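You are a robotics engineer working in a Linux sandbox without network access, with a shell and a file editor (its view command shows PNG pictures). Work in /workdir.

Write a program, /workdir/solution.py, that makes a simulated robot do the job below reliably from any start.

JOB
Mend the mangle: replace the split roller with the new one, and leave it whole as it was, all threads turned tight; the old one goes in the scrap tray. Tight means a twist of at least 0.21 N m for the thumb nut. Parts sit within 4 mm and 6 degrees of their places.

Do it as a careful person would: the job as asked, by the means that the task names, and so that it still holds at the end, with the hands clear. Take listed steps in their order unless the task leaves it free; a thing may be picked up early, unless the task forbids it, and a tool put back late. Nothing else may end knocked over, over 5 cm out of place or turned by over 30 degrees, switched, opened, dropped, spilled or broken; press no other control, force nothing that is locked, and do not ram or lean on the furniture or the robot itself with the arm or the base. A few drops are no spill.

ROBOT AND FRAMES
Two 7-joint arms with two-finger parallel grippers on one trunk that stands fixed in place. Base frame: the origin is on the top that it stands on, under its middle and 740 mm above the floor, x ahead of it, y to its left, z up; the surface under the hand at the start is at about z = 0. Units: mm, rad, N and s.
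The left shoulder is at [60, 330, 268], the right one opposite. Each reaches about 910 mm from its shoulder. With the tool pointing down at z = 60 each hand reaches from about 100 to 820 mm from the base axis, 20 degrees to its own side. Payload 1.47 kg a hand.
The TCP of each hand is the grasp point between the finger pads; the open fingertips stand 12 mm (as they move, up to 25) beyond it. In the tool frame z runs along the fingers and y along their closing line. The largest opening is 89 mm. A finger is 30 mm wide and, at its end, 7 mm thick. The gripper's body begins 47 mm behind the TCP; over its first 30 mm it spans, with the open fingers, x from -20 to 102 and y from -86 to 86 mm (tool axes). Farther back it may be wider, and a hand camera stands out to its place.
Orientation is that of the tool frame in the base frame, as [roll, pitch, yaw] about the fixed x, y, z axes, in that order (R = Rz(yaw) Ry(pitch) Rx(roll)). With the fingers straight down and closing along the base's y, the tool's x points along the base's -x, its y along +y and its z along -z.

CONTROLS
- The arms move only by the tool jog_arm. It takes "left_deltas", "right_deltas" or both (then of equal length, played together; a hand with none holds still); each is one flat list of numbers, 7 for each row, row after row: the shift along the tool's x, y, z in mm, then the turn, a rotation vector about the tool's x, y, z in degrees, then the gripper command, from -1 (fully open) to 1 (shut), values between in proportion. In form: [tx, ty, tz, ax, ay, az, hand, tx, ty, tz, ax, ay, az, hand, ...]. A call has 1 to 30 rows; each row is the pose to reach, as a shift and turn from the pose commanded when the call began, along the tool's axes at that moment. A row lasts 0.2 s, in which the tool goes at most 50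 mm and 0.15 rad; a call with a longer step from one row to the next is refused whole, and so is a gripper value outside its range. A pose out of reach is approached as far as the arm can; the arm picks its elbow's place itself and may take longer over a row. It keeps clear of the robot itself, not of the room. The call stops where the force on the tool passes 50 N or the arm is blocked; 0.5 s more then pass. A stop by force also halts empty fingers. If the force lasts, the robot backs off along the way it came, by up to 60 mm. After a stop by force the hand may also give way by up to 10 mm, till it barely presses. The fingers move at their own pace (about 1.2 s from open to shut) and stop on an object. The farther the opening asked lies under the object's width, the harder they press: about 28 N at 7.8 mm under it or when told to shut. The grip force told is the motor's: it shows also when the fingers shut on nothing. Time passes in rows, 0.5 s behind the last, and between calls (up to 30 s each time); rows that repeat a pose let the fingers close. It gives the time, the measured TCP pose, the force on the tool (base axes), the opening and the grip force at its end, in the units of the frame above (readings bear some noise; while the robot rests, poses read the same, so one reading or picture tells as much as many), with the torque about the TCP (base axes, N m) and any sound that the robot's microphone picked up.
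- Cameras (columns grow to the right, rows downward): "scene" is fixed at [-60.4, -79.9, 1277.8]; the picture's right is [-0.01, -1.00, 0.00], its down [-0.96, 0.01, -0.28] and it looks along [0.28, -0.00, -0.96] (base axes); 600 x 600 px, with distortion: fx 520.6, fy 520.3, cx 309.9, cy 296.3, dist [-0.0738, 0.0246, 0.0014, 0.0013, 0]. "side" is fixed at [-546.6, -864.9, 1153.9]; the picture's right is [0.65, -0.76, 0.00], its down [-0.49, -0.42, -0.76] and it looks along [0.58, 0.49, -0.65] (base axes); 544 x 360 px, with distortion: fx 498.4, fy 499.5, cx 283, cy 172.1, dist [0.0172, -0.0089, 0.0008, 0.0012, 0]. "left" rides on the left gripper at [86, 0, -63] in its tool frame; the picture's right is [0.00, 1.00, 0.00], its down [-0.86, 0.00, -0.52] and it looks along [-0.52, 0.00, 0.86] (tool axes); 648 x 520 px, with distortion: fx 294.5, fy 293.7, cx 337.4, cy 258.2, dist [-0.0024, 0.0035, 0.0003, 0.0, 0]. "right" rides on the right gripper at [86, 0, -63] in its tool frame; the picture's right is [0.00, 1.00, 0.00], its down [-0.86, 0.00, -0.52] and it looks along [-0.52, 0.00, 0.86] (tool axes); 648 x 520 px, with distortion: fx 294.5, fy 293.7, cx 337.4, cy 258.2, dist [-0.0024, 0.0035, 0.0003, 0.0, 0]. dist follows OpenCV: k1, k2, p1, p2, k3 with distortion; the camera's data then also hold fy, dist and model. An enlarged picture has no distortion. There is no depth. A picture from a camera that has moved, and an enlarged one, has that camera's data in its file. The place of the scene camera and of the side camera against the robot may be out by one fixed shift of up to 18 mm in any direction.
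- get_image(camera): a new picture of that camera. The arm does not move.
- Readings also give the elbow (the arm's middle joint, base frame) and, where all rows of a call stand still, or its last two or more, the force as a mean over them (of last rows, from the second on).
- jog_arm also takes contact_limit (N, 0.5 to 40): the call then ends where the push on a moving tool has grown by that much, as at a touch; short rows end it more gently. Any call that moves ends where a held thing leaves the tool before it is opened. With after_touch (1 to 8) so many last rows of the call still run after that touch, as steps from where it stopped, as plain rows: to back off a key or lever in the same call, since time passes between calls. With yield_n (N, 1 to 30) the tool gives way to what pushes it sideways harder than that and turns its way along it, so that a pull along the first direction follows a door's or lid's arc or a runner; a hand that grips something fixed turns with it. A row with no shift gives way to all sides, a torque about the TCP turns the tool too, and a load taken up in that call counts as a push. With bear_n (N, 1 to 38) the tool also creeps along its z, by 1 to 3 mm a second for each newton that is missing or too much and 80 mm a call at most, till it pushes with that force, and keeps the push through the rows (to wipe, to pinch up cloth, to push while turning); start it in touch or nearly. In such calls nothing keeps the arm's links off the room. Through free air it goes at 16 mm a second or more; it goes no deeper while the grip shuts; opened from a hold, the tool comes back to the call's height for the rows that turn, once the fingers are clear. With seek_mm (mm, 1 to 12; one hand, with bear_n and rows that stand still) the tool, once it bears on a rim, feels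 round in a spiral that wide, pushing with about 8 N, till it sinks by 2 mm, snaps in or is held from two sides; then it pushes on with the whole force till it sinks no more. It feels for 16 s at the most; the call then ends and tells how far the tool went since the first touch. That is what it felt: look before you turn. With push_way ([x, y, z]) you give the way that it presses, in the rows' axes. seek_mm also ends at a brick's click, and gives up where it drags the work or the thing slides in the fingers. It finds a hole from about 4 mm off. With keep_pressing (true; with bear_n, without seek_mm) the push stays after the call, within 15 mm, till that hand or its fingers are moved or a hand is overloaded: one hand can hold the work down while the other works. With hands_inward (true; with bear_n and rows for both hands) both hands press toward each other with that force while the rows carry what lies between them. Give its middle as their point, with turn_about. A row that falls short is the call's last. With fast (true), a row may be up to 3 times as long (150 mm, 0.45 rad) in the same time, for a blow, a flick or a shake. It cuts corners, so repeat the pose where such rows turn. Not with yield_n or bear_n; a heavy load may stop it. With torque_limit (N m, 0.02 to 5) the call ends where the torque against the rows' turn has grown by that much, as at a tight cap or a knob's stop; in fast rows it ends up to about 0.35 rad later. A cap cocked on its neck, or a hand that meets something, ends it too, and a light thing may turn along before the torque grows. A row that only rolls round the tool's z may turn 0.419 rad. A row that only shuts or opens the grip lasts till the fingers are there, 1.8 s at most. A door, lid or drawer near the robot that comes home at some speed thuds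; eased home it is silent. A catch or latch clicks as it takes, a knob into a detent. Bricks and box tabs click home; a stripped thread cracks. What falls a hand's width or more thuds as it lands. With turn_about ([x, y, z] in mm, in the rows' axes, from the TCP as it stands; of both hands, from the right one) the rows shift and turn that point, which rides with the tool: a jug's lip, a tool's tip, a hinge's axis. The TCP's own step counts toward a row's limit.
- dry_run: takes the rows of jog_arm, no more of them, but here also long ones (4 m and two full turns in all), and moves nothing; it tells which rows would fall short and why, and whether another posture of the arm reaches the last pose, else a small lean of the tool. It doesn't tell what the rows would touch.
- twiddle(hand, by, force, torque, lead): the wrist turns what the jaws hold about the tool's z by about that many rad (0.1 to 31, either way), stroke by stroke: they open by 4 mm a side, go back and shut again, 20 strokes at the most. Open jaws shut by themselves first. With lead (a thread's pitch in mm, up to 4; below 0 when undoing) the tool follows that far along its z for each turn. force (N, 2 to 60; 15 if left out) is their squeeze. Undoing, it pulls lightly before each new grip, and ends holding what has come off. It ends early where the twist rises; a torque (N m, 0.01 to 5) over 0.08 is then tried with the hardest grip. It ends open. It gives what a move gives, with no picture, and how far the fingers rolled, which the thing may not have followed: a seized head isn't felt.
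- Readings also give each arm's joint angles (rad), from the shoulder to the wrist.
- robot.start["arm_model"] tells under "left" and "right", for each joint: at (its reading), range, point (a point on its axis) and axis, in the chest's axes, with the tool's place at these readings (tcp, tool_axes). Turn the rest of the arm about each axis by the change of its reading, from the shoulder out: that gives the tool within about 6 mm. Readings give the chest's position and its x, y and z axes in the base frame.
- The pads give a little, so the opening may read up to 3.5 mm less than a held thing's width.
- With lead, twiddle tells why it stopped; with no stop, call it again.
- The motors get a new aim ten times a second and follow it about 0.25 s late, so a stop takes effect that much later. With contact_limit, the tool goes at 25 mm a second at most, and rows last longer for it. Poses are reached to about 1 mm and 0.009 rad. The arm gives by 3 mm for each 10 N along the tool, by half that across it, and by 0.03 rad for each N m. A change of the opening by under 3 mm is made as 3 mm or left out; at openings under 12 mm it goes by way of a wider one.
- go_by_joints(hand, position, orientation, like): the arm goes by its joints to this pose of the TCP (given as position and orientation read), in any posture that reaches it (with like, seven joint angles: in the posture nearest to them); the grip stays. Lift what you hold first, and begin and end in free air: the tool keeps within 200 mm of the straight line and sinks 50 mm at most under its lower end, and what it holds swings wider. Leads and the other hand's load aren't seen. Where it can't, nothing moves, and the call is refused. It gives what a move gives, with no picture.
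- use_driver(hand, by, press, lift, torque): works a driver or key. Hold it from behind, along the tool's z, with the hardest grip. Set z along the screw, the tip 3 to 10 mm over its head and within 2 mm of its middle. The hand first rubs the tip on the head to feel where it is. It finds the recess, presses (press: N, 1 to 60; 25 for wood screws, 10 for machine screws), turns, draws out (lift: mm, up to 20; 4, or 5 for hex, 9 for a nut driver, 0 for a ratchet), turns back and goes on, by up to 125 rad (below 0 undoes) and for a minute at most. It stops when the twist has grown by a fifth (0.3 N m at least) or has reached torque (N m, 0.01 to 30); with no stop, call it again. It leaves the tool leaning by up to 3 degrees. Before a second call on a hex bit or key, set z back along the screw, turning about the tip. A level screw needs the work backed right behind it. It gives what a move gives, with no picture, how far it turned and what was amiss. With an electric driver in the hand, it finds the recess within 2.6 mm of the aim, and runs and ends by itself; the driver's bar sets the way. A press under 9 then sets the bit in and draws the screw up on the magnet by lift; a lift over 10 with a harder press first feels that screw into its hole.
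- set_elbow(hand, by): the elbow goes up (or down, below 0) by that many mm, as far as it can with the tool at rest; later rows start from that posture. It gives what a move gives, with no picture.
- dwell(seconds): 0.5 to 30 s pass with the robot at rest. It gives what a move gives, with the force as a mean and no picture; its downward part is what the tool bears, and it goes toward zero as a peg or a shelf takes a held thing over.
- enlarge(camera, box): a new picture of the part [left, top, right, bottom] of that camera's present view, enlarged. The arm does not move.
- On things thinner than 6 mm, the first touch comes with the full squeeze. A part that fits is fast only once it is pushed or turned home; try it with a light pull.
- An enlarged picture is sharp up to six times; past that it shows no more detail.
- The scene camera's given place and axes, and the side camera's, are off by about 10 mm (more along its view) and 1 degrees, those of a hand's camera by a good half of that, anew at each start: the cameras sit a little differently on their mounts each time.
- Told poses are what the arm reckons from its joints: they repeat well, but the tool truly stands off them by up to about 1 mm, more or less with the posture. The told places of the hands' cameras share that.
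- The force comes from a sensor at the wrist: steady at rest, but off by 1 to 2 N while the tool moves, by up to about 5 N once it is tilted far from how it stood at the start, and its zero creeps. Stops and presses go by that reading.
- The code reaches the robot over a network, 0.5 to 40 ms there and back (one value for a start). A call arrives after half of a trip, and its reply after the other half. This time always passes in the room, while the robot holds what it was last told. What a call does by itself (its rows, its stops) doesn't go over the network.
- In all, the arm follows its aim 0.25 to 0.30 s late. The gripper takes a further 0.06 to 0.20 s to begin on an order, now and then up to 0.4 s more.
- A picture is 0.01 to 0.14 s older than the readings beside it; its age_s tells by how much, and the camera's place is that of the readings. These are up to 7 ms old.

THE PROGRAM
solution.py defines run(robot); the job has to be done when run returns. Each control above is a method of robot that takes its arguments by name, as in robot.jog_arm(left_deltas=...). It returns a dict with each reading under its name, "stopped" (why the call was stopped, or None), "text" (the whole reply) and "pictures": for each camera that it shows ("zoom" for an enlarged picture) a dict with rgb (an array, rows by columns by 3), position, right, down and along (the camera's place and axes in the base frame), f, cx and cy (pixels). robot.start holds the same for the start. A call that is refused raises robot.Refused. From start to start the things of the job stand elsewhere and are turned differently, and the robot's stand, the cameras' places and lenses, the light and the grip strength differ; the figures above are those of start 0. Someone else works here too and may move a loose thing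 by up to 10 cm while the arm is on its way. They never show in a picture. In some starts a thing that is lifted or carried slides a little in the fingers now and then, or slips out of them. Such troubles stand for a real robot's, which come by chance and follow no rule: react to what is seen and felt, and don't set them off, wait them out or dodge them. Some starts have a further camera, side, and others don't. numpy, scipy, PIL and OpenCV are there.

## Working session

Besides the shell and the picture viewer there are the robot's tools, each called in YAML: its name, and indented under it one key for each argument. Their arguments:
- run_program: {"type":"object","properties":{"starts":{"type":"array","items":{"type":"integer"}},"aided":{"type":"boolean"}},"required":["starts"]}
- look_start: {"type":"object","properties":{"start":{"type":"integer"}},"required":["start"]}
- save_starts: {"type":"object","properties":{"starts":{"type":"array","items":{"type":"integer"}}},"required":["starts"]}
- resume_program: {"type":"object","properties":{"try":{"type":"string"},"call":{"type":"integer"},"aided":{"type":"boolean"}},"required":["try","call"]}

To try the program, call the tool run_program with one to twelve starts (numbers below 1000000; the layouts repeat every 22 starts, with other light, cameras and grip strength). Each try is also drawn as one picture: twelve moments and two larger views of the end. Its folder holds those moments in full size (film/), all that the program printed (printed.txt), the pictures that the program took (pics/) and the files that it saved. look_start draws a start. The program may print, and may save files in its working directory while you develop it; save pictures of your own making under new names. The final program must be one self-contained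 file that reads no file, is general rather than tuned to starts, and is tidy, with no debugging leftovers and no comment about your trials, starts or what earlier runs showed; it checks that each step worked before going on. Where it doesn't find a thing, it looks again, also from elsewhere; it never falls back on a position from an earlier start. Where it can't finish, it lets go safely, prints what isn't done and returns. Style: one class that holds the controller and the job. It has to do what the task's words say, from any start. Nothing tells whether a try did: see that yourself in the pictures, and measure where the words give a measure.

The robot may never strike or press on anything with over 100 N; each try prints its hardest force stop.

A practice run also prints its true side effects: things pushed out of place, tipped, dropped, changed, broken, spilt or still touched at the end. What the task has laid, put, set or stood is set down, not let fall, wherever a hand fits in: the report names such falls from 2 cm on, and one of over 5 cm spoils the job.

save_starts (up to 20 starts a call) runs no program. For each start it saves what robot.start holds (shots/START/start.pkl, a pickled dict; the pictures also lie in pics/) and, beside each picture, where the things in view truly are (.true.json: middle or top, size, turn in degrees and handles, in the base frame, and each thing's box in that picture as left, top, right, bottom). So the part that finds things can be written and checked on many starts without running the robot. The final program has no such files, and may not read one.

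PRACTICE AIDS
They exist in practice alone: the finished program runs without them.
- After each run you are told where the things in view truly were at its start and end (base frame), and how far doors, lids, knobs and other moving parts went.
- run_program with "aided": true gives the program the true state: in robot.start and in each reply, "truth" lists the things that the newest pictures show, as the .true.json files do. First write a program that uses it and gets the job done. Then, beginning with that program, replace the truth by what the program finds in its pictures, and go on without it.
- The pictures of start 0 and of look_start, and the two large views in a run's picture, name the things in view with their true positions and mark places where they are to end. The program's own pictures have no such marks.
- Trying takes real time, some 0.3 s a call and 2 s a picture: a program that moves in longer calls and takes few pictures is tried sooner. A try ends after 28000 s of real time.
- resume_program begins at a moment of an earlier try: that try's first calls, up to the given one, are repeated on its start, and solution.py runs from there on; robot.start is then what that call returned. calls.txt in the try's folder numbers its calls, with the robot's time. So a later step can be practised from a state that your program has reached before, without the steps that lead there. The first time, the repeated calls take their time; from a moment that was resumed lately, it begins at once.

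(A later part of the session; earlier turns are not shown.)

```bash
cd /workdir; sed -n 1,430p src/60_mender.py
```

```text
# ------------------------------------------------------------------------------------------------ job

class Mender:
    """Controller and job. A step that fails raises RuntimeError; the part is then taken up afresh."""

    def __init__(self, robot):
        def thing(name, kind, seat=None, seated=False):
            return Record(name=name, kind=kind, form=kind.form, pose=None, seat=seat, seated=seated, handled=False,
                          turns=0.0, lost=False, origin=None, hand=None, gripped=None, held=None)

        self.robot, self.reply = robot, robot.start
        chest = shift(*self.reply["chest position"])
        chest[:3, :3] = Rotation.from_matrix(np.array(self.reply["chest axes"]).T).as_matrix()
        self.arms = {hand: arm_of(self.reply["arm_model"][hand], chest) for hand in HANDS}
        self.mast = np.array([ball for capsule in MAST_CAPSULES for ball in balls_along(*capsule)])
        self.openings = {hand: min(self.reply[hand + "_width"], 89.0) for hand in HANDS}
        self.waiting_poses = {hand: hanging(arm.shoulder[0] + 190, arm.shoulder[1] - 250 * arm.mirror, 450, -100 * DEG * arm.mirror)
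                              for hand, arm in self.arms.items()}
        self.aims = {hand: self.tool(hand) for hand in HANDS}
        self.waiting = set()

        self.frame, self.tray = thing("mangle", FRAME), thing("scrap tray", TRAY)
        self.rest, self.leaflet = thing("roller rest", REST), thing("leaflet", LEAFLET)
        self.stack = [thing(name, kind, seat, True) for name, kind, seat in STACK]
        self.old, self.new = thing("split roller", ROLLER, ROLLER_SEAT, True), thing("new roller", ROLLER, ROLLER_SEAT)
        self.old.form = roller_shape("wood")
        self.things = [self.frame, self.tray, self.rest, self.leaflet, *self.stack, self.old, self.new]

        # A Kalman filter keeps how each camera sits on its mount and where the mangle stands.
        self.mounts = {hand: inverse(self.tool(hand)) @ camera_of(self.reply["pictures"][hand]) for hand in HANDS}
        self.doubt = np.diag(np.square(([5] * 3 + [0.01] * 3) * 2 + [30, 30, 0.5, 0.001, 0.001, 0.1]))
        self.grid = grid_of(np.arange(-200, 1100, 6), np.arange(-900, 900, 6))
        self.bare = np.zeros(self.grid.shape[:2], bool)
        self.shunned, self.last_view = [], None

    # ------------------------------------------------------------------------------------ readings

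    def tool(self, hand):
        pose = shift(*self.reply[hand + "_position"])
        pose[:3, :3] = Rotation.from_euler("xyz", self.reply[hand + "_orientation"]).as_matrix()
        return pose

    def angles(self, hand):
        return np.array(self.reply[hand + "_joint angles"])

    def force(self, hand):
        return np.array(self.reply.get(hand + "_mean force", self.reply[hand + "_force"]))

    def fell_short(self):
        return "out of reach" in self.reply["text"]

    def load(self, hand):
        return next((thing for thing in self.things if thing.hand == hand), None)

    def check_load(self, hand):
        """A held part goes with its hand, unless the fingers have closed past it."""
        part = self.load(hand)
        if part and not part.seated:
            part.pose = self.tool(hand) @ part.held
            if self.reply[hand + "_width"] < part.kind.width - 6:
                part.hand, part.lost = None, True
                part.pose = upright(*part.pose[:2, 3], 0, heading(part.pose)) @ part.kind.rests[0]
                raise RuntimeError(f"the {part.name} has slipped out of the fingers")

    # -------------------------------------------------------------------------------------- moving

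    @staticmethod
    def deltas(hand, rows):
        """Rows of shift, turn and opening, as the robot takes them."""
        rows = np.array(rows, float)
        return {hand + "_deltas": np.c_[rows[:, :3], rows[:, 3:6] / DEG, 1 - rows[:, 6] / 44.5].ravel().tolist()}

    def rows_to(self, hand, poses):
        back, rows = inverse(self.aims[hand]), []
        for pose in poses:
            six = six_of(back @ pose)
            if rows and np.linalg.norm(six[3:] - rows[-1][3:6]) > math.pi:
                six[3:] *= 1 - 2 * math.pi / np.linalg.norm(six[3:])
            rows.append([*six, self.openings[hand]])
        return rows

    def jog(self, hand, rows, **limit):
        """Drive rows; tells whether the limit on force or torque ended them. Rows count from the pose last commanded,
        round which the readings scatter, so that pose is reckoned from the rows and only drawn towards the readings."""
        self.waiting.discard(hand)
        self.openings[hand] = rows[-1][6]
        self.reply = self.robot.jog_arm(**self.deltas(hand, rows), **limit)
        reckoned, tool = self.aims[hand] @ pose_of(rows[-1][:6]), self.tool(hand)
        distance, angle = gap(reckoned, tool)
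        lost = self.reply["stopped"] or self.fell_short() or distance > 4 or angle > 0.03
        self.aims[hand] = tool if lost else between(reckoned, tool, min(0.7, 0.25 + np.linalg.norm(rows[-1][:3]) / 500), 0.2)
        self.check_load(hand)
        if self.reply["stopped"] and not limit:
            raise RuntimeError(f"the {hand} arm was stopped: {self.reply['stopped']}")
        return bool(self.reply["stopped"])

    def drive(self, hand, poses, **limit):
        for first in range(0, len(poses), 30):
            if self.jog(hand, self.rows_to(hand, poses[first:first + 30]), **limit):
                return True
            distance, angle = gap(self.tool(hand), poses[first:first + 30][-1])
            if distance > 9 or angle > 0.1:
                raise RuntimeError(f"the {hand} arm fell short of its way")
        return False

    def in_reach(self, hand, rows):
        return "fall short" not in self.robot.dry_run(**self.deltas(hand, rows))["text"]

    def move(self, hand, *goals, step=45.0, **limit):
        """Drive straight from pose to pose."""
        return self.drive(hand, [pose for a, b in zip((self.aims[hand], *goals), goals) for pose in straight(a, b, step)], **limit)

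    def rise(self, hand, by, **how):
        return self.move(hand, raised(self.aims[hand], by), **how)

    def grip(self, hand, opening):
        self.jog(hand, [[0, 0, 0, 0, 0, 0, opening]])

    def give_way(self, hand, free):
        """Follow the push of a gripped part that is held fast, along the closing line, till none is left."""
        for _ in range(3):
            push = (self.force(hand) - free) @ self.tool(hand)[:3, 1]
            if abs(push) < 2.5:
                return
            self.jog(hand, [[0, np.clip(0.2 * push, -3, 3), 0, 0, 0, 0, 0]] * 2)

    def lower(self, hand, goal, beyond, limit):
        """Feel straight down to a little beyond the goal, slowly at both ends. Gives the height over the goal at
        which something was touched, or None."""
        height = self.aims[hand][2, 3] - goal[2, 3]
        heights = [height]
        while heights[-1] > -beyond:
            heights.append(max(-beyond, heights[-1] - (1.5 if heights[-1] > height - 6 or heights[-1] < 6 else 3.5)))
        stopped = self.drive(hand, [raised(goal, by) for by in heights[1:]], contact_limit=limit)
        height = self.tool(hand)[2, 3] - goal[2, 3]
        return height if stopped or height > 2 - beyond else None

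    # ------------------------------------------------------------------------------------ planning

    def fixed_balls(self, hand, planned=False):
        """The mast and the other arm, as it stands or as it will wait."""
        other = HANDS[1 - HANDS.index(hand)]
        angles = self.angles(other)
        if planned and other not in self.waiting:
            angles = postures(self.arms[other], [self.waiting_poses[other]], 0)[0][0]
        balls = arm_balls(self.arms[other], angles, hand_balls(self.openings[other]))
        return np.r_[balls.centres, self.mast[:, :3]], np.r_[balls.radii + 12, self.mast[:, 3]]

    def clearance(self, hand, angles, opening, ignore=None, laden=False, planned=False):
        """For rows of joint angles: the room round the hand and its load, and that round the arm and to the robot."""
        part = self.load(hand)
        load = moved(part.held, part.kind.outposts) if laden and part else np.zeros((0, 3))
        balls = arm_balls(self.arms[hand], angles, np.r_[hand_balls(opening), np.c_[load, np.full(len(load), 5)]])
        room = balls.centres[..., 2] - balls.radii
        for thing in self.things:
            if thing.pose is not None and thing.hand is None and thing is not ignore:
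                room = np.minimum(room, room_to_boxes(balls.centres, balls.radii, thing.kind.boxes, thing.pose))
        moving, outer, inner = balls.links > 0, balls.links > 4, balls.links < 2
        to_others = room_to_balls(balls.centres[..., moving, :], balls.radii[moving], *self.fixed_balls(hand, planned))
        balls.radii[len(balls.radii) - len(load):] += 20  # the robot keeps itself clear of its links, but not its load
        to_itself = room_to_balls(balls.centres[..., outer, :], balls.radii[outer], balls.centres[..., inner, :], balls.radii[inner])
        to_things = room[..., moving & (balls.links < 6)].min(-1) - 5
        return room[..., balls.links == 6].min(-1), np.minimum(to_things, np.minimum(to_others, to_itself))

    def handiness(self, hand, chains, opening, ignore=None):
        """What it costs a hand to take up all poses of each chain; endless where it can't."""
        arm, chains = self.arms[hand], np.array(chains)
        costs = np.full(len(chains), np.inf)
        for swivel in SWIVELS:
            wanting = np.flatnonzero(costs > 1.5)
            if len(wanting):
                angles, reached = postures(arm, chains[wanting].reshape(-1, 4, 4), swivel)
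                reached = reached.reshape(len(wanting), -1).all(1)
                wanting, angles = wanting[reached], angles.reshape(len(wanting), -1, 7)[reached]
            if len(wanting):
                at_hand, at_arm = self.clearance(hand, angles, opening, ignore, planned=True)
                cost = (awkwardness(arm, angles) + crowding(at_hand - 0.5, 2) + crowding(at_arm, 25)).max(1)
                costs[wanting] = np.minimum(costs[wanting], cost)
        return costs

    def path_costs(self, hand, starts, paths, legs, ignore):
        """What it costs to drive each path and then the legs, of which the first has to lead through free air."""
        arm, part = self.arms[hand], self.load(hand)
        opening = part.kind.width if part else self.openings[hand]
        angles, reached = follow(arm, starts, paths)
        costs = np.where(reached.all(1), 0.2 * np.array([len(path) for path in paths]), np.inf)
        going = np.flatnonzero(reached.all(1))
        if len(going):
            at_hand, at_arm = self.clearance(hand, angles[going], opening, laden=True)
            now_hand, now_arm = self.clearance(hand, self.angles(hand)[None], opening, laden=True)
            costs[going] += crowding(at_hand.min(1) - min(6, now_hand[0] - 3), 20)
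            costs[going] += crowding(at_arm.min(1) - min(0, now_arm[0] - 3), 25)
            costs[going] += awkwardness(arm, angles[going]).max(1) / 2 + awkwardness(arm, angles[going, -1])
        going = np.flatnonzero(np.isfinite(costs))
        if len(going) and len(legs):
            later, reached = follow(arm, angles[going, -1], [sum(legs, [])] * len(going))
            at_hand, at_arm = self.clearance(hand, later, opening, ignore, laden=True)
            cost = crowding(at_hand[:, :len(legs[0])].min(1) - 6, 8) + crowding(at_arm.min(1), 25)
            costs[going] += np.where(reached.all(1), cost + awkwardness(arm, later).max(1), np.inf)
        return costs

    def way_to(self, hand, goal, legs=(), ignore=None):
        """The cheapest path to a pose that the robot, too, finds in reach, with its cost; endless if there is none."""
        paths = routes(self.arms[hand], self.aims[hand], goal)
        costs = self.path_costs(hand, self.angles(hand), paths, legs, ignore)
        for index in np.argsort(costs)[:np.isfinite(costs).sum()]:
            path = paths[index]
            if self.in_reach(hand, self.rows_to(hand, path[::-1 - len(path) // 24][::-1] + [leg[-1] for leg in legs])):
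                return path, costs[index]
        return [], np.inf

    def go(self, hand, goal, then=(), ignore=None):
        """Take a hand to a pose, in a posture from which it can go on through the poses then. Tells if there is a way."""
        if goal is not self.waiting_poses[hand]:
            self.step_aside(HANDS[1 - HANDS.index(hand)])
        legs = [straight(a, b, 30) for a, b in zip([goal, *then], then)]
        path, cost = self.way_to(hand, goal, legs, ignore)
        if cost > 0.2 * len(path) + 3 and self.change_posture(hand, goal, legs, ignore, cost):
            path, cost = self.way_to(hand, goal, legs, ignore)
        if path:
            self.drive(hand, [*path, goal])
        return bool(path)

    def change_posture(self, hand, goal, legs, ignore, to_beat):
        """Go by the joints, high over the table, to a posture from which a goal costs less. Tells if that was done."""
        arm, part = self.arms[hand], self.load(hand)

        def over(pose):
            offset = pose[:2, 3] - arm.shoulder[:2]
            offset *= np.clip(np.linalg.norm(offset), 220, 520) / np.linalg.norm(offset)
            return shift(*arm.shoulder[:2] + offset, max(440 if part else 370, pose[2, 3])) @ shift(*-pose[:3, 3]) @ pose

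        likes = np.array([postures(arm, [over(goal)], swivel)[0][0] for swivel in SWIVELS])
        costs = np.min([self.path_costs(hand, likes, [[over(goal), *down]] * len(likes), legs, ignore)
                        for down in sorted(routes(arm, over(goal), goal), key=len)[:4]], axis=0) + 4
        up = self.way_to(hand, over(self.aims[hand]))[0] if costs.min() < to_beat else []
        if not up:
            return False
        swings = np.linspace(follow(arm, self.angles(hand), [up])[0][0, -1], likes, 16)
        at_hand, at_arm = self.clearance(hand, swings, self.openings[hand], laden=True)
        costs += crowding(at_hand.min(0) - 20, 30) + crowding(at_arm.min(0), 25) + 0.2 * len(up)
        if not costs.min() < to_beat:
            return False
        self.drive(hand, up)
        try:
            self.reply = self.robot.go_by_joints(
                hand=hand, position=over(goal)[:3, 3].tolist(), like=likes[costs.argmin()].tolist(),
                orientation=Rotation.from_matrix(goal[:3, :3]).as_euler("xyz").tolist())
        except self.robot.Refused as refusal:
            print(f"The {hand} arm keeps its posture: {refusal}")
        self.aims[hand] = self.tool(hand)
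        self.check_load(hand)
        return True

    def step_aside(self, hand):
        """Take a hand out to its own side, clear of the other one's work."""
        if hand not in self.waiting:
            if not self.go(hand, self.waiting_poses[hand]):
                raise RuntimeError(f"the {hand} arm finds no way aside")
            self.waiting.add(hand)

    def start_cost(self, hand, goal):
        """About the seconds that a hand needs to get to a pose, with those for the other one to step aside."""
        others_busy = any(other not in self.waiting for other in HANDS if other != hand)
        shunned = sum(30 for who, pose in self.shunned if who == hand and gap(pose, goal)[0] < 40 and gap(pose, goal)[1] < 0.2)
        return travel_time(self.tool(hand), goal) + 4 * others_busy + shunned

    # ------------------------------------------------------------------------------------- looking

    def view(self, hand, reply):
        """The hand camera's picture in a reply, with what of the robot may be in it."""
        view = view_of(reply["pictures"][hand])
        view.hand, view.tool, view.colours = hand, self.tool(hand), colour_masks(view)
        view.pose = view.tool @ self.mounts[hand]
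        view.covers = [(finger_shape(np.clip(self.reply[hand + "_width"], 0, 89)), self.tool(hand))]
        own, (centres, radii) = arm_balls(self.arms[hand], self.angles(hand), np.zeros((0, 4))), self.fixed_balls(hand)
        view.balls = Record(centres=np.r_[own.centres[own.links < 4], centres], radii=np.r_[own.radii[own.links < 4], radii])
        self.last_view = view
        return view

    def look(self, hand):
        return self.view(hand, self.robot.get_image(camera=hand))

    def look_at(self, target, hands, earlier=(), height=370):
        """A view of a point from a handy place, from another side than the earlier views; None if there is none."""
        choices = []
        for hand in hands:
            poses = [viewpoint(target, yaw, height) for yaw in np.arange(12) * 30 * DEG]
            for pose, cost in zip(poses, self.handiness(hand, [[pose] for pose in poses], self.openings[hand])):
                alike = sum(max(0.0, pose[:3, 1] @ view.pose[:3, 0] + 0.3) for view in earlier)
                choices.append((cost + self.start_cost(hand, pose) + 8 * alike + 30 * bool(self.load(hand)), hand, pose))
        for cost, hand, pose in sorted(choices, key=lambda choice: choice[0])[:4]:
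            if np.isfinite(cost) and self.go(hand, pose):
                return self.look(hand)
        return None

    def shapes_but(self, thing):
        """The shape that is fitted for a thing, and the other things as (shape, pose)."""
        own = [part for part in self.things if thing is self.frame and part.seated and (part.kind is BAR or not part.handled)]
        others = [(other.kind.form, other.pose) for other in self.things
                  if other.pose is not None and other is not thing and not any(other is part for part in own)]
        return joined([(thing.form, np.eye(4)), *((part.kind.form, part.seat) for part in own)]), others

    def put_mangle(self, pose):
        self.frame.pose = pose
        for part in self.things:
            if part.seated:
                part.pose = raised(pose @ part.seat, thread_height(part.turns))

    def find(self, thing, views, radius=None):
        """Look for a thing in views, all over the table or within a radius of its last place. Tells if it was found."""
        kind, (form, others) = thing.kind, self.shapes_but(thing)
        covering = [(other, pose) for other, pose in others if other is not TRAY.form and other is not REST.form]
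        masks = [unhidden(view, covering) for view in views]
        grid, allowed = self.grid, self.table(views)
        if radius:
            steps = np.arange(-radius, radius + 1, 6 if is_long(kind) else 3)
            grid = grid_of(thing.pose[0, 3] + steps, thing.pose[1, 3] + steps)
            allowed = np.ones(grid.shape[:2], bool)
        spread = [8, 8, 0, 0, 0, 0.06] if is_long(kind) else [3, 3, 0, 0, 0, 0.25]
        if kind is ROLLER:
            spread = [8, 6, 6, 0.001, 0.05, 0.06]
        elif kind is FRAME:
            spread = [15, 15, 6, 0.012, 0.012, 0.08]
        elif thing.seat is None:
            spread = [8, 8, 2, 0.005, 0.005, 0.04]

        def guesses():
            if radius:
                yield [thing.pose]
            for rest in kind.rests:
                yield [pose for _, pose in likely_poses(views, masks, kind, form, raised(rest, 8 * (kind is ROLLER)), grid, allowed)]

        def choices(guess):
            """The views that show a pose best: together, but one by one for the mangle, on which they are yet to be calibrated."""
            def worth(view):
                return len(visible_edges(view, form, guess, others).index) / np.linalg.norm(view.pose[:3, 3] - guess[:3, 3])

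            ranked = sorted(views, key=worth)[-2:]
            return [[view] for view in ranked[::-1]] if kind is FRAME else [ranked]

        def fitted(guess, chosen):
            pivot = upright(*guess[:3, 3], heading(guess))
            fit = fit_pose(chosen, form, guess, spread, pivot, others)
            if thing.seat is None and kind is not FRAME:
                rough = fit_pose(chosen, form, guess, [20, 20, 1.5, 0.003, 0.003, 0.08], pivot, others)
                fit = max(fit, fit_pose(chosen, form, rough.pose, spread, rough.pose, others), key=lambda fit: fit.share)
            if kind is BLOCK and tilt(guess) < 2 and fit.share > 0.5:
                flipped = fit_pose(chosen, form, fit.pose @ turn(z=math.pi), spread, pivot, others)
                fit = flipped if outdoes(flipped, fit) else fit
            fit.merit = fit.share * min(1.0, fit.count / 60)
            if any(thing is part for part in self.stack) and (thing.lost or gap(fit.pose, thing.pose)[0] > 20):
                fit.merit *= 0.6 + 0.4 * share_beside_table(chosen, form, fit.pose, others)
            return fit

        best = Record(merit=0.0)
        for number, poses in enumerate(guesses()):
            for fit in (fitted(guess, chosen) for guess in poses for chosen in choices(guess)):
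                if fit.merit > best.merit + 0.03:
                    best = fit
            if number >= bool(radius) and best.merit > 0.8:
                break
        if best.merit < (0.55 if is_long(kind) and kind is not LEAFLET else 0.62):
            return False
        pose = best.pose
        if kind.repeat == math.pi and tilt(pose) < 0.5 and thing.pose is not None and pose[:3, 0] @ thing.pose[:3, 0] < 0:
            pose = pose @ turn(z=math.pi)
        thing.pose, thing.lost = upright(*pose[:2, 3], 0, heading(pose)) if thing.seat is None else pose, False
        if thing is self.frame:
            self.doubt[[12, 13, 17], [12, 13, 17]] += np.square([8, 8, 0.03])
            self.put_mangle(thing.pose)
        return True

    def table(self, views):
        """The cells of the grid within the outline of the table, as far as it has been seen."""
        bare = self.bare | self.bare_in(views)
        outline = np.zeros(bare.shape, np.uint8)
        if bare.any():
            cv2.fillConvexPoly(outline, cv2.convexHull(cv2.findNonZero(bare.astype(np.uint8))), 1)
        return outline > 0

    def bare_in(self, views):
        hits = colour_counts(views, [unhidden(view, ()) for view in views], "table", self.grid)[1]
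        return cv2.morphologyEx((hits > 0).astype(np.uint8), cv2.MORPH_OPEN, np.ones((7, 7))) > 0

    def seek(self, thing, views):
        """Find a thing in the views, or else from other sides of its last place and from all over the table."""
        if views and self.find(thing, views):
            return
        views = list(views)
        for _ in range(0 if thing.pose is None else 3):
            view = self.look_at(thing.pose[:3, 3] * (1, 1, 0), HANDS, views, 340)
            views += [view] * (view is not None)
            if view and self.find(thing, views, 260):
                return
        for target in ((420, 0), (330, -380), (330, 380), (150, 0), (750, 0), (100, -560), (100, 560)):
            view = self.look_at((*target, 0), HANDS, views[-1:], 430)
            views += [view] * (view is not None)
            if view and self.find(thing, views):
                return
        raise RuntimeError(f"the {thing.name} isn't to be seen")

    def measure_mangle(self, view):
        """Correct the mangle's pose and the mount of a view's camera by the view. Tells whether it shows the mangle."""
        first = 6 * HANDS.index(view.hand)
        for searched in (False, True):
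            if searched and not self.find(self.frame, [view], 160):
                return False
            pivot = self.frame.pose @ shift(z=180)
            lever, slopes = adjoint(inverse(pivot) @ view.pose), np.zeros((6, 18))
            slopes[:, first:first + 6], slopes[:, 12:] = -lever, np.eye(6)
            noise = lever @ np.diag(np.square([0.35] * 3 + [0.0012] * 3)) @ lever.T
            spread = np.sqrt(np.diag(slopes @ self.doubt @ slopes.T + noise)) + [2.5, 2.5, 0.5, 0.002, 0.002, 0.006]
            form, others = self.shapes_but(self.frame)
            fit = fit_pose([view], form, self.frame.pose, spread, pivot, others)
            if fit.share > (0.5 if searched else 0.62) and fit.count > 50:
                break
        else:
            return False
        miss = six_of(inverse(pivot) @ fit.pose @ shift(z=180))
        noise += np.linalg.inv(0.1 * fit.information + np.diag((3 * spread) ** -2.0))
        self.doubt[[12, 13, 17], [12, 13, 17]] += np.square([0.1, 0.1, 0.0005])
        if miss @ np.linalg.solve(slopes @ self.doubt @ slopes.T + noise, miss) > 30:
            self.doubt[[12, 13, 17], [12, 13, 17]] += np.square([8, 8, 0.03])
        gain = self.doubt @ slopes.T @ np.linalg.inv(slopes @ self.doubt @ slopes.T + noise)
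        change = gain @ miss
        self.doubt -= gain @ slopes @ self.doubt
        for hand, six in zip(HANDS, (change[:6], change[6:12])):
            self.mounts[hand] = self.mounts[hand] @ pose_of(six)
        self.put_mangle(pivot @ pose_of(change[12:]) @ shift(z=-180))
```

```bash
cd /workdir; sed -n 431,900p src/60_mender.py
```

```text
        view.pose = view.tool @ self.mounts[view.hand]
        return True

    def measure(self, thing, view):
        """Measure a thing that isn't held in a view. Tells whether the view shows it; if not, it is sought."""
        whole = self.frame if thing.seated else thing
        if self.measure_mangle(view) if whole is self.frame else self.find(thing, [view], 150):
            return True
        self.seek(whole, [])
        return False

    def measure_load(self, part, view):
        """Find how a part lies in the fingers now: about as it was gripped, unless it has clearly slid."""
        tool, others, best = self.tool(part.hand), self.shapes_but(part)[1], None
        for spread in ([1.5, 0.6, 0.6, 0.006, 0.004, 0.006], [6, 0.6, 6, 0.008, 0.2, 0.006], [14, 0.6, 8, 0.008, 0.08, 0.006]):
            fit = fit_pose([view], part.form, tool @ part.gripped, spread, tool @ shift(z=part.kind.depth), others)
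            if best is None or fit.share > best.share + 0.08 and fit.hits.sum() > best.hits.sum():
                best, slid = fit, best is not None
        part.lost = best.share < 0.5
        if not part.lost:
            part.pose, part.held = best.pose, inverse(tool) @ best.pose
            part.gripped = part.held if slid else part.gripped

    def survey(self):
        """Find the things, calibrate both hand cameras on the mangle and map the bare table."""
        views = [self.view(hand, self.robot.start) for hand in HANDS]
        for hand in sorted(HANDS, key=lambda hand: -abs(self.tool(hand)[1, 3])):
            self.step_aside(hand)
        views += [self.look(hand) for hand in HANDS]
        self.seek(self.frame, views)
        for hand in HANDS[::-1] if self.frame.pose[1, 3] > 0 else HANDS:
            tried, good = [], 0
            while good < 3:
                view = self.look_at(moved(self.frame.pose, (0, 0, 150)), [hand], tried) if len(tried) < 7 else None
                if view is None:
                    raise RuntimeError(f"the {hand} camera can't be calibrated on the mangle")
                tried.append(view)
                good += self.measure_mangle(view)
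            views += tried
        for view in views:
            view.pose = view.tool @ self.mounts[view.hand]
        self.bare = self.bare_in(views)
        try:
            self.seek(self.leaflet, views)
        except RuntimeError as snag:
            print(f"Going on: {snag}.")
        self.seek(self.tray, views)
        self.seek(self.new, views)
        self.rest.pose = upright(*self.new.pose[:2, 3], 0, heading(self.new.pose))
        self.find(self.rest, views, 200)

    # ------------------------------------------------------------------------------ taking and putting

    def free_places(self, part, hand, rest):
        """Poses in which a part can rest on the table with room round it, with their costs."""
        free = self.bare.astype(np.uint8)
        origin = self.grid[0, 0, :2]
        for thing in self.things:
            if thing.pose is not None and thing is not part and not thing.seated:
                corners = moved(thing.pose, list(itertools.product(*np.c_[thing.kind.boxes[:, 0].min(0), thing.kind.boxes[:, 1].max(0)])))
                outline = cv2.convexHull(np.rint((corners[:, :2] - origin) / 6).astype(np.int32))
                cv2.fillConvexPoly(free, outline, 0)
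                cv2.polylines(free, [outline], True, 0, 13 if corners[:, 2].max() > 100 else 1)
        room = cv2.distanceTransform(free, cv2.DIST_L2, 5) * 6
        spots = self.grid[::4, ::4][room[::4, ::4] > 25]
        spine = np.linspace(-120, 120, 7) if is_long(part.kind) else np.zeros(1)
        reach = np.linalg.norm(spots[:, :2] - self.arms[hand].shoulder[:2], axis=1)
        far = np.linalg.norm(spots[:, :2] - moved(self.frame.pose, part.seat[:3, 3])[:2], axis=1)
        base = far / 110 + (np.maximum(reach - 540, 0) + np.maximum(260 - reach, 0) + np.maximum(160 - spots[:, 0], 0)) / 15
        places = []
        for yaw in heading(self.frame.pose) + np.arange(12) * 30 * DEG:
            cells = np.rint((spots[:, None, :2] + np.outer(spine, (math.cos(yaw), math.sin(yaw))) - origin) / 6).astype(int)
            cells = np.clip(cells, 0, np.array(room.shape[::-1]) - 1)
            costs = base + 4 * crowding(room[cells[..., 1], cells[..., 0]].min(1) - 12 - part.kind.boxes[:, 1, 1].max(), 60)
            for _ in range(4):
                if len(costs) and np.isfinite(costs.min()):
                    spot = spots[costs.argmin()]
                    places.append((upright(*spot[:2], 0, yaw) @ rest, costs.min()))
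                    costs = np.where(np.linalg.norm(spots - spot, axis=1) < 90, np.inf, costs)
        return places

    def endings(self, part, place, hand, grip, start):
        """Where a hand can put a part that it holds with a grip, as (cost, part's pose, height to hover at), best first."""
        kind, rest = part.kind, best_rest(part.kind, grip)
        if place is None:
            ends = self.free_places(part, hand, rest)
            if part.hand and part.origin is not None:
                ends.append((part.origin, 60.0))
        else:
            seat = place.pose @ (part.seat if place is self.frame else TRAY_SEAT)
            ends = [(pose, 0.0) for pose in same_seats(kind, seat)]
        if not ends:
            return []
        hover = 60 if place is None else 130 if place is self.tray else hover_height(kind) - part.seat[2, 3]
        chains = [[raised(pose @ grip, by) for by in (4 * (place is None), 25, hover)] for pose, _ in ends]
        if place is None and tilt(rest) > 0.1:
            next_grip = righting_grips(kind, rest)[0][0]
            chains = [[backed(pose @ next_grip, 10), *chain] for chain, (pose, _) in zip(chains, ends)]
        costs = self.handiness(hand, chains, kind.width + 12, part)
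        found = [(cost + extra + travel_time(start, chain[-1]), pose, hover)
                 for cost, chain, (pose, extra) in zip(costs, chains, ends) if np.isfinite(cost)]
        return sorted(found, key=lambda ending: ending[0])

    def turning_cost(self, part, hand):
        """About the seconds that a hand loses in changing its grip while it turns a nut."""
        grip = grips_of(NUT, False)[0][0]
        chains = [[pose @ grip] for pose in same_seats(NUT, self.frame.pose @ part.seat)]
        return 150 / (np.isfinite(self.handiness(hand, chains, NUT.width + 10, part)).sum() + 0.1)

    def takings(self, part, place):
        """The ways to take a part, best first. Those that aren't direct can only bring it to the table."""
        kind, toppled, found = part.kind, len(part.kind.rests) > 1 and tilt(part.pose) > 0.5, []
        lift = hover_height(kind) - part.seat[2, 3] if part.seated else 60
        for tilted, hand in itertools.product((False,) if toppled else (False, True), HANDS):
            if hand == HANDS[0] and any(taking.direct and taking.cost < 40 for taking in found):
                break
            grips = righting_grips(kind, part.pose) if toppled else grips_of(kind, tilted)
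            poses = [(part.pose, 0)] if toppled else same_poses(kind, part.pose, tilted)
            options = [(index, pose @ grip, cost + extra) for index, (grip, cost) in enumerate(grips) for pose, extra in poses]
            chains = [[backed(tool, 80), backed(tool, 25), tool, raised(tool, lift)] for _, tool, _ in options]
            costs = self.handiness(hand, chains, kind.width + 12, part) + [cost for _, _, cost in options]
            if kind is NUT and not toppled and (part.seated or place is self.frame):
                costs += self.turning_cost(part, hand)
            onward = {}
            for number in np.argsort(costs)[:min(16, np.isfinite(costs).sum())]:
                (index, tool, _), chain = options[number], chains[number]
                if index not in onward:
                    ends = [] if toppled and kind is not SPRING else self.endings(part, place, hand, grips[index][0], chain[-1])
                    onward[index] = (ends or self.endings(part, None, hand, grips[index][0], chain[-1]), bool(ends))
                ends, direct = onward[index]
                if ends:
                    found.append(Record(cost=costs[number] + self.start_cost(hand, chain[0]) + ends[0][0] + 40 * (not direct), hand=hand,
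                                        grip=inverse(part.pose) @ tool, held=inverse(grips[index][0]), chain=chain, lift=lift, direct=direct))
        return sorted(found, key=lambda taking: taking.cost)

    def approach(self, part, place):
        """Bring a hand over a part and look at it. Gives the way to take it, and the tool's pose for that."""
        for _ in range(4):
            for taking in self.takings(part, place)[:6]:
                hand, chain = taking.hand, taking.chain
                self.openings[hand] = part.kind.width + 12
                peeks = [chain[0] @ shift(x=60 - part.kind.along)] * (is_long(part.kind) and not part.seated)
                if any(self.go(hand, start, chain, part) for start in (*peeks, chain[0])):
                    break
                self.shunned.append((hand, chain[0]))
            else:
                self.seek(self.frame if part.seated else part, [])
                continue
            planned = part.pose
            if self.measure(part, self.look(hand)) and is_near(part.kind, planned, part.pose, 15, 0.2):
                tool = aligned(part.kind, part.pose, planned) @ taking.grip
                if self.in_reach(hand, self.rows_to(hand, [backed(tool, 30), tool, raised(tool, taking.lift)])):
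                    return taking, tool
                self.shunned.append((hand, chain[0]))
        raise RuntimeError(f"no hand gets to the {part.name}")

    def has_stayed(self, part, view):
        """Whether a view shows a loose part where it was seen last."""
        before, others = part.pose, self.shapes_but(part)[1]
        if fit_pose([view], part.form, before, [1.5, 1.5, 1, 0.01, 0.01, 0.02], others=others).share > 0.65:
            return True
        return self.find(part, [view], 150) and is_near(part.kind, before, part.pose, 5, 0.12)

    def take(self, part, place):
        """Grip a part and lift it clear. Tells whether it can go to the place with that grip."""
        taking, tool = self.approach(part, place)
        hand, kind = taking.hand, part.kind
        over = backed(tool, kind.depth + 14 + kind.boxes[:, 1, 2].max() - kind.pinch)
        self.move(hand, backed(tool, 70), over)
        if self.move(hand, tool, step=5, contact_limit=5) and gap(self.tool(hand), tool)[0] > 2.5:
            raise RuntimeError(f"the fingers met something on their way to the {part.name}")
        if not part.seated and not self.has_stayed(part, self.look(hand)):
            raise RuntimeError(f"the {part.name} isn't between the fingers")
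        free = self.force(hand)
        self.grip(hand, 0)
        if not -4.5 < self.reply[hand + "_width"] - kind.width < 2.5:
            raise RuntimeError(f"the fingers missed the {part.name}")
        part.hand, part.gripped, part.held = hand, taking.held, taking.held
        part.handled, part.origin = True, None if part.seated else part.pose
        if part.seated:
            self.give_way(hand, free)
            if kind is NUT:
                self.unscrew(part)
            self.draw_out(part)
        else:
            self.rise(hand, taking.lift, step=20)
        return taking.direct

    def draw_out(self, part):
        """Lift a part out of the mangle, gently while it is guided."""
        hand, kind = part.hand, part.kind
        part.seated = False
        self.check_load(hand)
        for _ in range(4):
            if not self.rise(hand, max(1, kind.entry + 5 - part.pose[2, 3]), step=5, contact_limit=kind.weight + 8):
                self.rise(hand, hover_height(kind) - part.pose[2, 3], step=25)
                return
            self.move(hand, shift(*np.clip(0.17 * self.force(hand)[:2], -1.5, 1.5), -1) @ self.aims[hand])
        part.seated = True
        raise RuntimeError(f"the {part.name} sticks in the mangle")

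    def peeks(self, part, hover, place):
        """Poses at or beside a hover pose from which the camera sees a place past a held part, best first."""
        def cost(tool):
            view = Record(**vars(self.last_view))
            view.pose = tool @ self.mounts[part.hand]
            view.covers = [(finger_shape(part.kind.width), tool), (part.kind.form, tool @ part.held)]
            count = len(visible_edges(view, place.kind.form, place.pose).index)
            return travel_time(self.tool(part.hand), tool) + 2 * travel_time(tool, hover) + max(0, 250 - count) / 10

        offsets = [(0, 0, 0)] * (not is_long(part.kind)) + list(itertools.product((-85, 35, 155), (-170, -75, 75, 170), (0, 60)))
        return sorted((shift(*moved(turn(z=heading(hover)), offset)) @ hover for offset in offsets), key=cost)[:8]

    def carry(self, part, place):
        """Bring a held part near its place and look at both. Gives the part's pose there, as the picture shows it."""
        hand = part.hand
        for _ in range(4):
            grip = inverse(part.held)
            for _, end, hover in self.endings(part, place, hand, grip, self.tool(hand))[:8]:
                chain = [raised(end @ grip, hover), end @ grip]
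                if any(self.go(hand, start, chain, part) for start in (self.peeks(part, chain[0], place) if place else chain[:1])):
                    break
            else:
                raise RuntimeError(f"the {hand} hand finds no way with the {part.name}")
            view = self.look(hand)
            self.measure_load(part, view)
            if place is not None:
                if part.lost:
                    raise RuntimeError(f"the {part.name} doesn't lie in the fingers as it should")
                planned = place.pose
                if not (self.measure(place, view) and is_near(place.kind, planned, place.pose, 15, 0.1)):
                    continue
                end = place.pose @ inverse(planned) @ end
            if gap(grip, inverse(part.held))[1] < 0.1:
                return end, hover
        raise RuntimeError(f"the {part.name} can't be aimed at its place")

    def let_go(self, part):
        """Open the fingers and draw them back."""
        hand, part.hand = part.hand, None
        self.grip(hand, part.kind.width + 12)
        self.move(hand, backed(self.aims[hand], 12), backed(self.aims[hand], 80), step=35)

    def set_down(self, part, place):
        """Set a held part down on the table or in the tray."""
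        hand = part.hand
        end, hover = self.carry(part, place)
        goal = end @ inverse(part.held)
        doubt = 25 * part.lost
        self.move(hand, raised(goal, hover), raised(goal, (36 if place else 12) + doubt), step=30)
        height = self.lower(hand, goal, 6, 3)
        if height is None or height > 3.5 + doubt:
            self.move(hand, raised(goal, hover), step=25)
            self.bare &= np.linalg.norm(self.grid - end[:3, 3] * (1, 1, 0), axis=2) > (0 if place else 40)
            raise RuntimeError(f"the {part.name} found no even ground")
        self.let_go(part)
        part.pose = end
        if place is self.tray:
            view = self.look(hand)
            if self.measure(part, view) and (np.abs(moved(inverse(place.pose), part.pose[:3, 3])) > (22, 34, 34)).any():
                raise RuntimeError(f"the {part.name} doesn't lie in the tray")

    def refit(self, part):
        """Put a held part into its seat in the mangle, and look whether it sits. Where it catches, try beside."""
        hand, kind = part.hand, part.kind
        for attempt, (x, y) in enumerate(((0, 0), (0, 0), (1, 0), (-1, 0), (0, 1), (0, -1), (0, 0), (1.5, 1), (-1.5, -1))):
            if attempt % 5 == 1 or attempt == 0:
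                end = self.carry(part, self.frame)[0]
            else:
                self.measure_load(part, self.look(hand))
            if self.feel_in(part, end @ shift(x * kind.play, y * kind.play) @ inverse(part.held)):
                break
            self.draw_out(part)
        else:
            raise RuntimeError(f"the {part.name} won't go into its seat")
        part.seated = True
        if kind is NUT:
            self.screw_on(part)
        self.let_go(part)
        self.put_mangle(self.frame.pose)
        self.check_seat(part, self.look(hand))

    def feel_in(self, part, goal):
        """Lower a part into its seat, or a nut onto the start of its thread. Where it rubs or catches on the way, it
        goes on from a little beside. Tells whether it got there."""
        hand, kind = part.hand, part.kind
        entry = kind.entry - part.seat[2, 3]
        self.move(hand, raised(goal, hover_height(kind) - part.seat[2, 3]))
        self.move(hand, raised(goal, entry + 3), step=15)
        goal, free = raised(goal, thread_height(part.turns)), self.force(hand)
        nudges = [BLOCK_LEAN, shift(x=0.6)] * (kind is BLOCK) + [shift(x=0.6), shift(x=-0.6), shift(y=0.6), shift(y=-0.6)]
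        before, height = np.inf, self.lower(hand, goal, 3.5, 4)
        while height is not None and height > 2 and kind is not NUT:
            tool, aside = self.tool(hand), np.clip(0.2 * (self.force(hand) - free)[:2], -0.7, 0.7)
            goal = upright(*tool[:2, 3] + aside, goal[2, 3], heading(tool @ inverse(goal))) @ shift(*-goal[:3, 3]) @ goal
            if height > before - 2:
                if height > entry - 5 or not nudges:
                    break
                goal = goal @ part.held @ nudges.pop(0) @ inverse(part.held)
            self.move(hand, raised(goal, height + 1))
            before, height = height, self.lower(hand, goal, 4.5, 8)
        if kind is NUT and height is not None and height > 2:
            self.jog(hand, [[0] * 7], bear_n=6, seek_mm=3)
            height = self.tool(hand)[2, 3] - goal[2, 3]
        return height is not None and height < 2

    def sits(self, part, view):
        """Whether a view shows a part in its seat, and not over or beside it."""
        seat, others = raised(self.frame.pose @ part.seat, thread_height(part.turns)), self.shapes_but(part)[1]
        close, loose = (fit_pose([view], part.kind.form, seat, spread, seat, others)
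                        for spread in ([1.5, 1.5, 0.7, 0.004, 0.004, 0.015], [3, 3, 4, 0.03, 0.03, 0.03]))
        found = raised(loose.pose, max(0.0, seat[2, 3] - loose.pose[2, 3]))
        return close.share > 0.5 and (is_near(part.kind, seat, found, 3.6, 5 * DEG) or loose.share < close.share + 0.1)

    def check_seat(self, part, view):
        if self.measure(part, view) and not self.sits(part, view):
            raise RuntimeError(f"the {part.name} doesn't sit in its place")

    # ---------------------------------------------------------------------------------------- nuts

    def swing(self, part):
        """The span over which the hand that holds a nut can roll: its heading in the middle, and the roll to each side."""
        hand, arm, limits = part.hand, self.arms[part.hand], []
        for way in (-1, 1):
            rolls = way * 0.2 * np.arange(1, 30)
            angles, reached = follow(arm, self.angles(hand), [[self.tool(hand) @ turn(z=roll) for roll in rolls]])
            at_hand, at_arm = self.clearance(hand, angles, NUT.width + 10, part)
            count, spare = int(np.cumprod(reached & (at_hand > 0) & (at_arm > 0)).sum()), 0
            while count and not self.in_reach(hand, [[0, 0, 0, 0, 0, roll, NUT.width + 10] for roll in rolls[:count]]):
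                count, spare = count - 1, 1
            limits.append(way * 0.2 * max(0, count - spare))
        low, high = np.array(limits) * 5.78 / max(5.78, limits[1] - limits[0])
        return Record(middle=heading(self.tool(hand)) - (low + high) / 2, half=(high - low) / 2)

    def rolled(self, part, span):
        return wrapped(span.middle - heading(self.tool(part.hand)))

    def stroke(self, part, span, angle, pace=0.417, **limit):
        """Turn a nut along its thread by an angle, or by the whole span if that is less. Where the span ends too soon, the
        hand first lets go and rolls back. Tells whether the limit ended the stroke."""
        def shares(roll, step):
            return np.linspace(0, 1, math.ceil(abs(roll) / step) + 1)

        if span.half < 0.35:
            raise RuntimeError(f"the {part.hand} hand has no room to turn the {part.name}")
        now, forth = self.rolled(part, span), np.clip(angle, -2 * span.half, 2 * span.half)
        back = np.clip(now + forth, -span.half, span.half) - forth - now
        back *= abs(back) > 0.03
        sink = thread_height(part.turns) - thread_height(part.turns - forth / (2 * math.pi))
        rows = [[0, 0, 0, 0, 0, back * share, NUT.width + 10] for share in shares(back, 0.417)] if back else []
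        rows += [[0, 0, sink * share, 0, 0, back + forth * share, 0] for share in shares(forth, pace)]
        stopped = self.jog(part.hand, rows, **limit)
        if self.fell_short():
            span.half = min(span.half, abs(self.rolled(part, span))) - 0.2
        if self.reply[part.hand + "_width"] < NUT.width + 4:
            part.turns -= (self.rolled(part, span) - now - back) / (2 * math.pi)
        return stopped

    def unscrew(self, part):
        """Turn a gripped nut off its thread, till it follows a light pull."""
        hand, span = part.hand, self.swing(part)
        for _ in range(math.ceil(36 / max(span.half, 0.3))):
            self.stroke(part, span, -2 * math.pi * max(0.4, THREAD_TURNS + 0.2 - part.turns))
            if part.turns > THREAD_TURNS:
                height = self.tool(hand)[2, 3]
                stopped = self.jog(hand, [[0, 0, -by, 0, 0, 0, 0] for by in range(5)], contact_limit=5)
                if not stopped and self.tool(hand)[2, 3] > height + 2:
                    return
                self.jog(hand, [[0, 0, self.tool(hand)[2, 3] - height + 1, 0, 0, 0, 0]])
        raise RuntimeError(f"the {part.name} won't come off its thread")

    def screw_on(self, part):
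        """Turn a nut that stands on the start of its thread down, slowly near its seat, and tighten it."""
        span, part.turns = self.swing(part), THREAD_TURNS
        angle, pace = span.half - self.rolled(part, span), 0.417
        for _ in range(10 + math.ceil(36 / max(span.half, 0.3))):
            if self.stroke(part, span, angle, pace, torque_limit=0.1) and self.tighten(part, span):
                if part.turns > 2:
                    raise RuntimeError(f"the {part.name} jams on its thread")
                part.turns = 0.0
                return
            angle, pace = (2 * math.pi * (part.turns - 0.15), 0.417) if part.turns > 0.25 else (1.8, 0.1)
        raise RuntimeError(f"the {part.name} turns without coming tight")

    def tighten(self, part, span):
        """Roll back for a fresh grip on a nut, and turn it on in small steps. Tells whether it held against the twist
        in two of them."""
        hand, now = part.hand, self.rolled(part, span)
        back = np.clip(span.half - 1.1, -span.half, now) - now
        self.jog(hand, [[0, 0, 0, 0, 0, back * share / 3, NUT.width + 10] for share in range(4)])
        slack, twists = self.reply[hand + "_ft_torque"][2], [0.0, 0.0]
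        self.grip(hand, 0)
        for _ in range(int(min(1.1, 2 * span.half) / 0.05)):
            self.jog(hand, [[0, 0, 0, 0, 0, 0.05, 0]])
            twists = sorted([*twists, self.reply[hand + "_ft_torque"][2] - slack])[-2:]
            if twists[0] > WANTED_TWIST:
                break
        return twists[0] > TIGHT_TWIST + 0.04

    # ----------------------------------------------------------------------------------------- job

    def back_off(self, part):
        """After a step that failed: leave a seated part where it is, and lift a hand that is among the things."""
        if part.hand and part.seated:
            self.let_go(part)
        for hand in HANDS:
            if self.aims[hand][2, 3] < 330:
                if not self.load(hand):
                    self.grip(hand, max(self.openings[hand], part.kind.width + 12))
                lifts = [(raised if self.load(hand) else backed)(self.aims[hand], by) for by in (25, 50, 75)]
                if self.in_reach(hand, self.rows_to(hand, lifts)):
                    self.drive(hand, lifts)

    def recover(self, part):
        """Find a part that has slipped: back in its seat, if it slipped over that, or else on the table."""
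        seat = self.frame.pose @ part.seat
        view = self.look_at(seat[:3, 3], HANDS, height=340) if math.dist(part.pose[:2, 3], seat[:2, 3]) < 20 else None
        if view and self.measure_mangle(view) and self.sits(part, view):
            part.seated, part.lost = True, False
            self.put_mangle(self.frame.pose)
        else:
            self.seek(part, [])

    def lies_free(self, part):
        """Whether a part lies where it is in the way of no other thing."""
        points = moved(part.pose, part.form.corners)
        return all(room_to_boxes(points, np.zeros(len(points)), thing.kind.boxes, thing.pose).min() > 25
                   for thing in self.things if thing is not part and thing.pose is not None)

    def bring(self, part, place):
        """Bring a part into the mangle, into the tray or, with no place, onto the table. A grip with which that fails
        twice is given up: the part is set down on the table and taken afresh."""
        failed, chances = False, 0
        for _ in range(10):
            try:
                if failed:
                    failed = False
                    self.back_off(part)
                if part.lost and not part.hand:
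                    self.recover(part)
                    if place is None and self.lies_free(part):
                        return
                if not part.hand:
                    chances = 2 * self.take(part, place)
                goal, chances = place if chances > 0 else None, chances - 1
                if goal is self.frame:
                    self.refit(part)
                else:
                    self.set_down(part, goal)
                if goal is place:
                    return
            except RuntimeError as snag:
                print(f"Trying again: {snag}.")
                failed = True
        raise RuntimeError(f"the {part.name} couldn't be brought to its place")

    def mend(self):
        steps = [(part, None, "take off the " + part.name) for part in self.stack]
        steps += [(self.old, self.tray, "scrap the split roller"), (self.new, self.frame, "put in the new roller")]
        steps += [(part, self.frame, "put back the " + part.name) for part in self.stack[::-1]]
        try:
            self.survey()
            while steps:
                self.bring(*steps[0][:2])
                print(f"Done: {steps.pop(0)[2]}.")
        except (RuntimeError, self.robot.Refused) as snag:
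            print(f"Stopped: {snag}. Not done: {', '.join(step[2] for step in steps)}.")
        self.finish()

    def finish(self):
```

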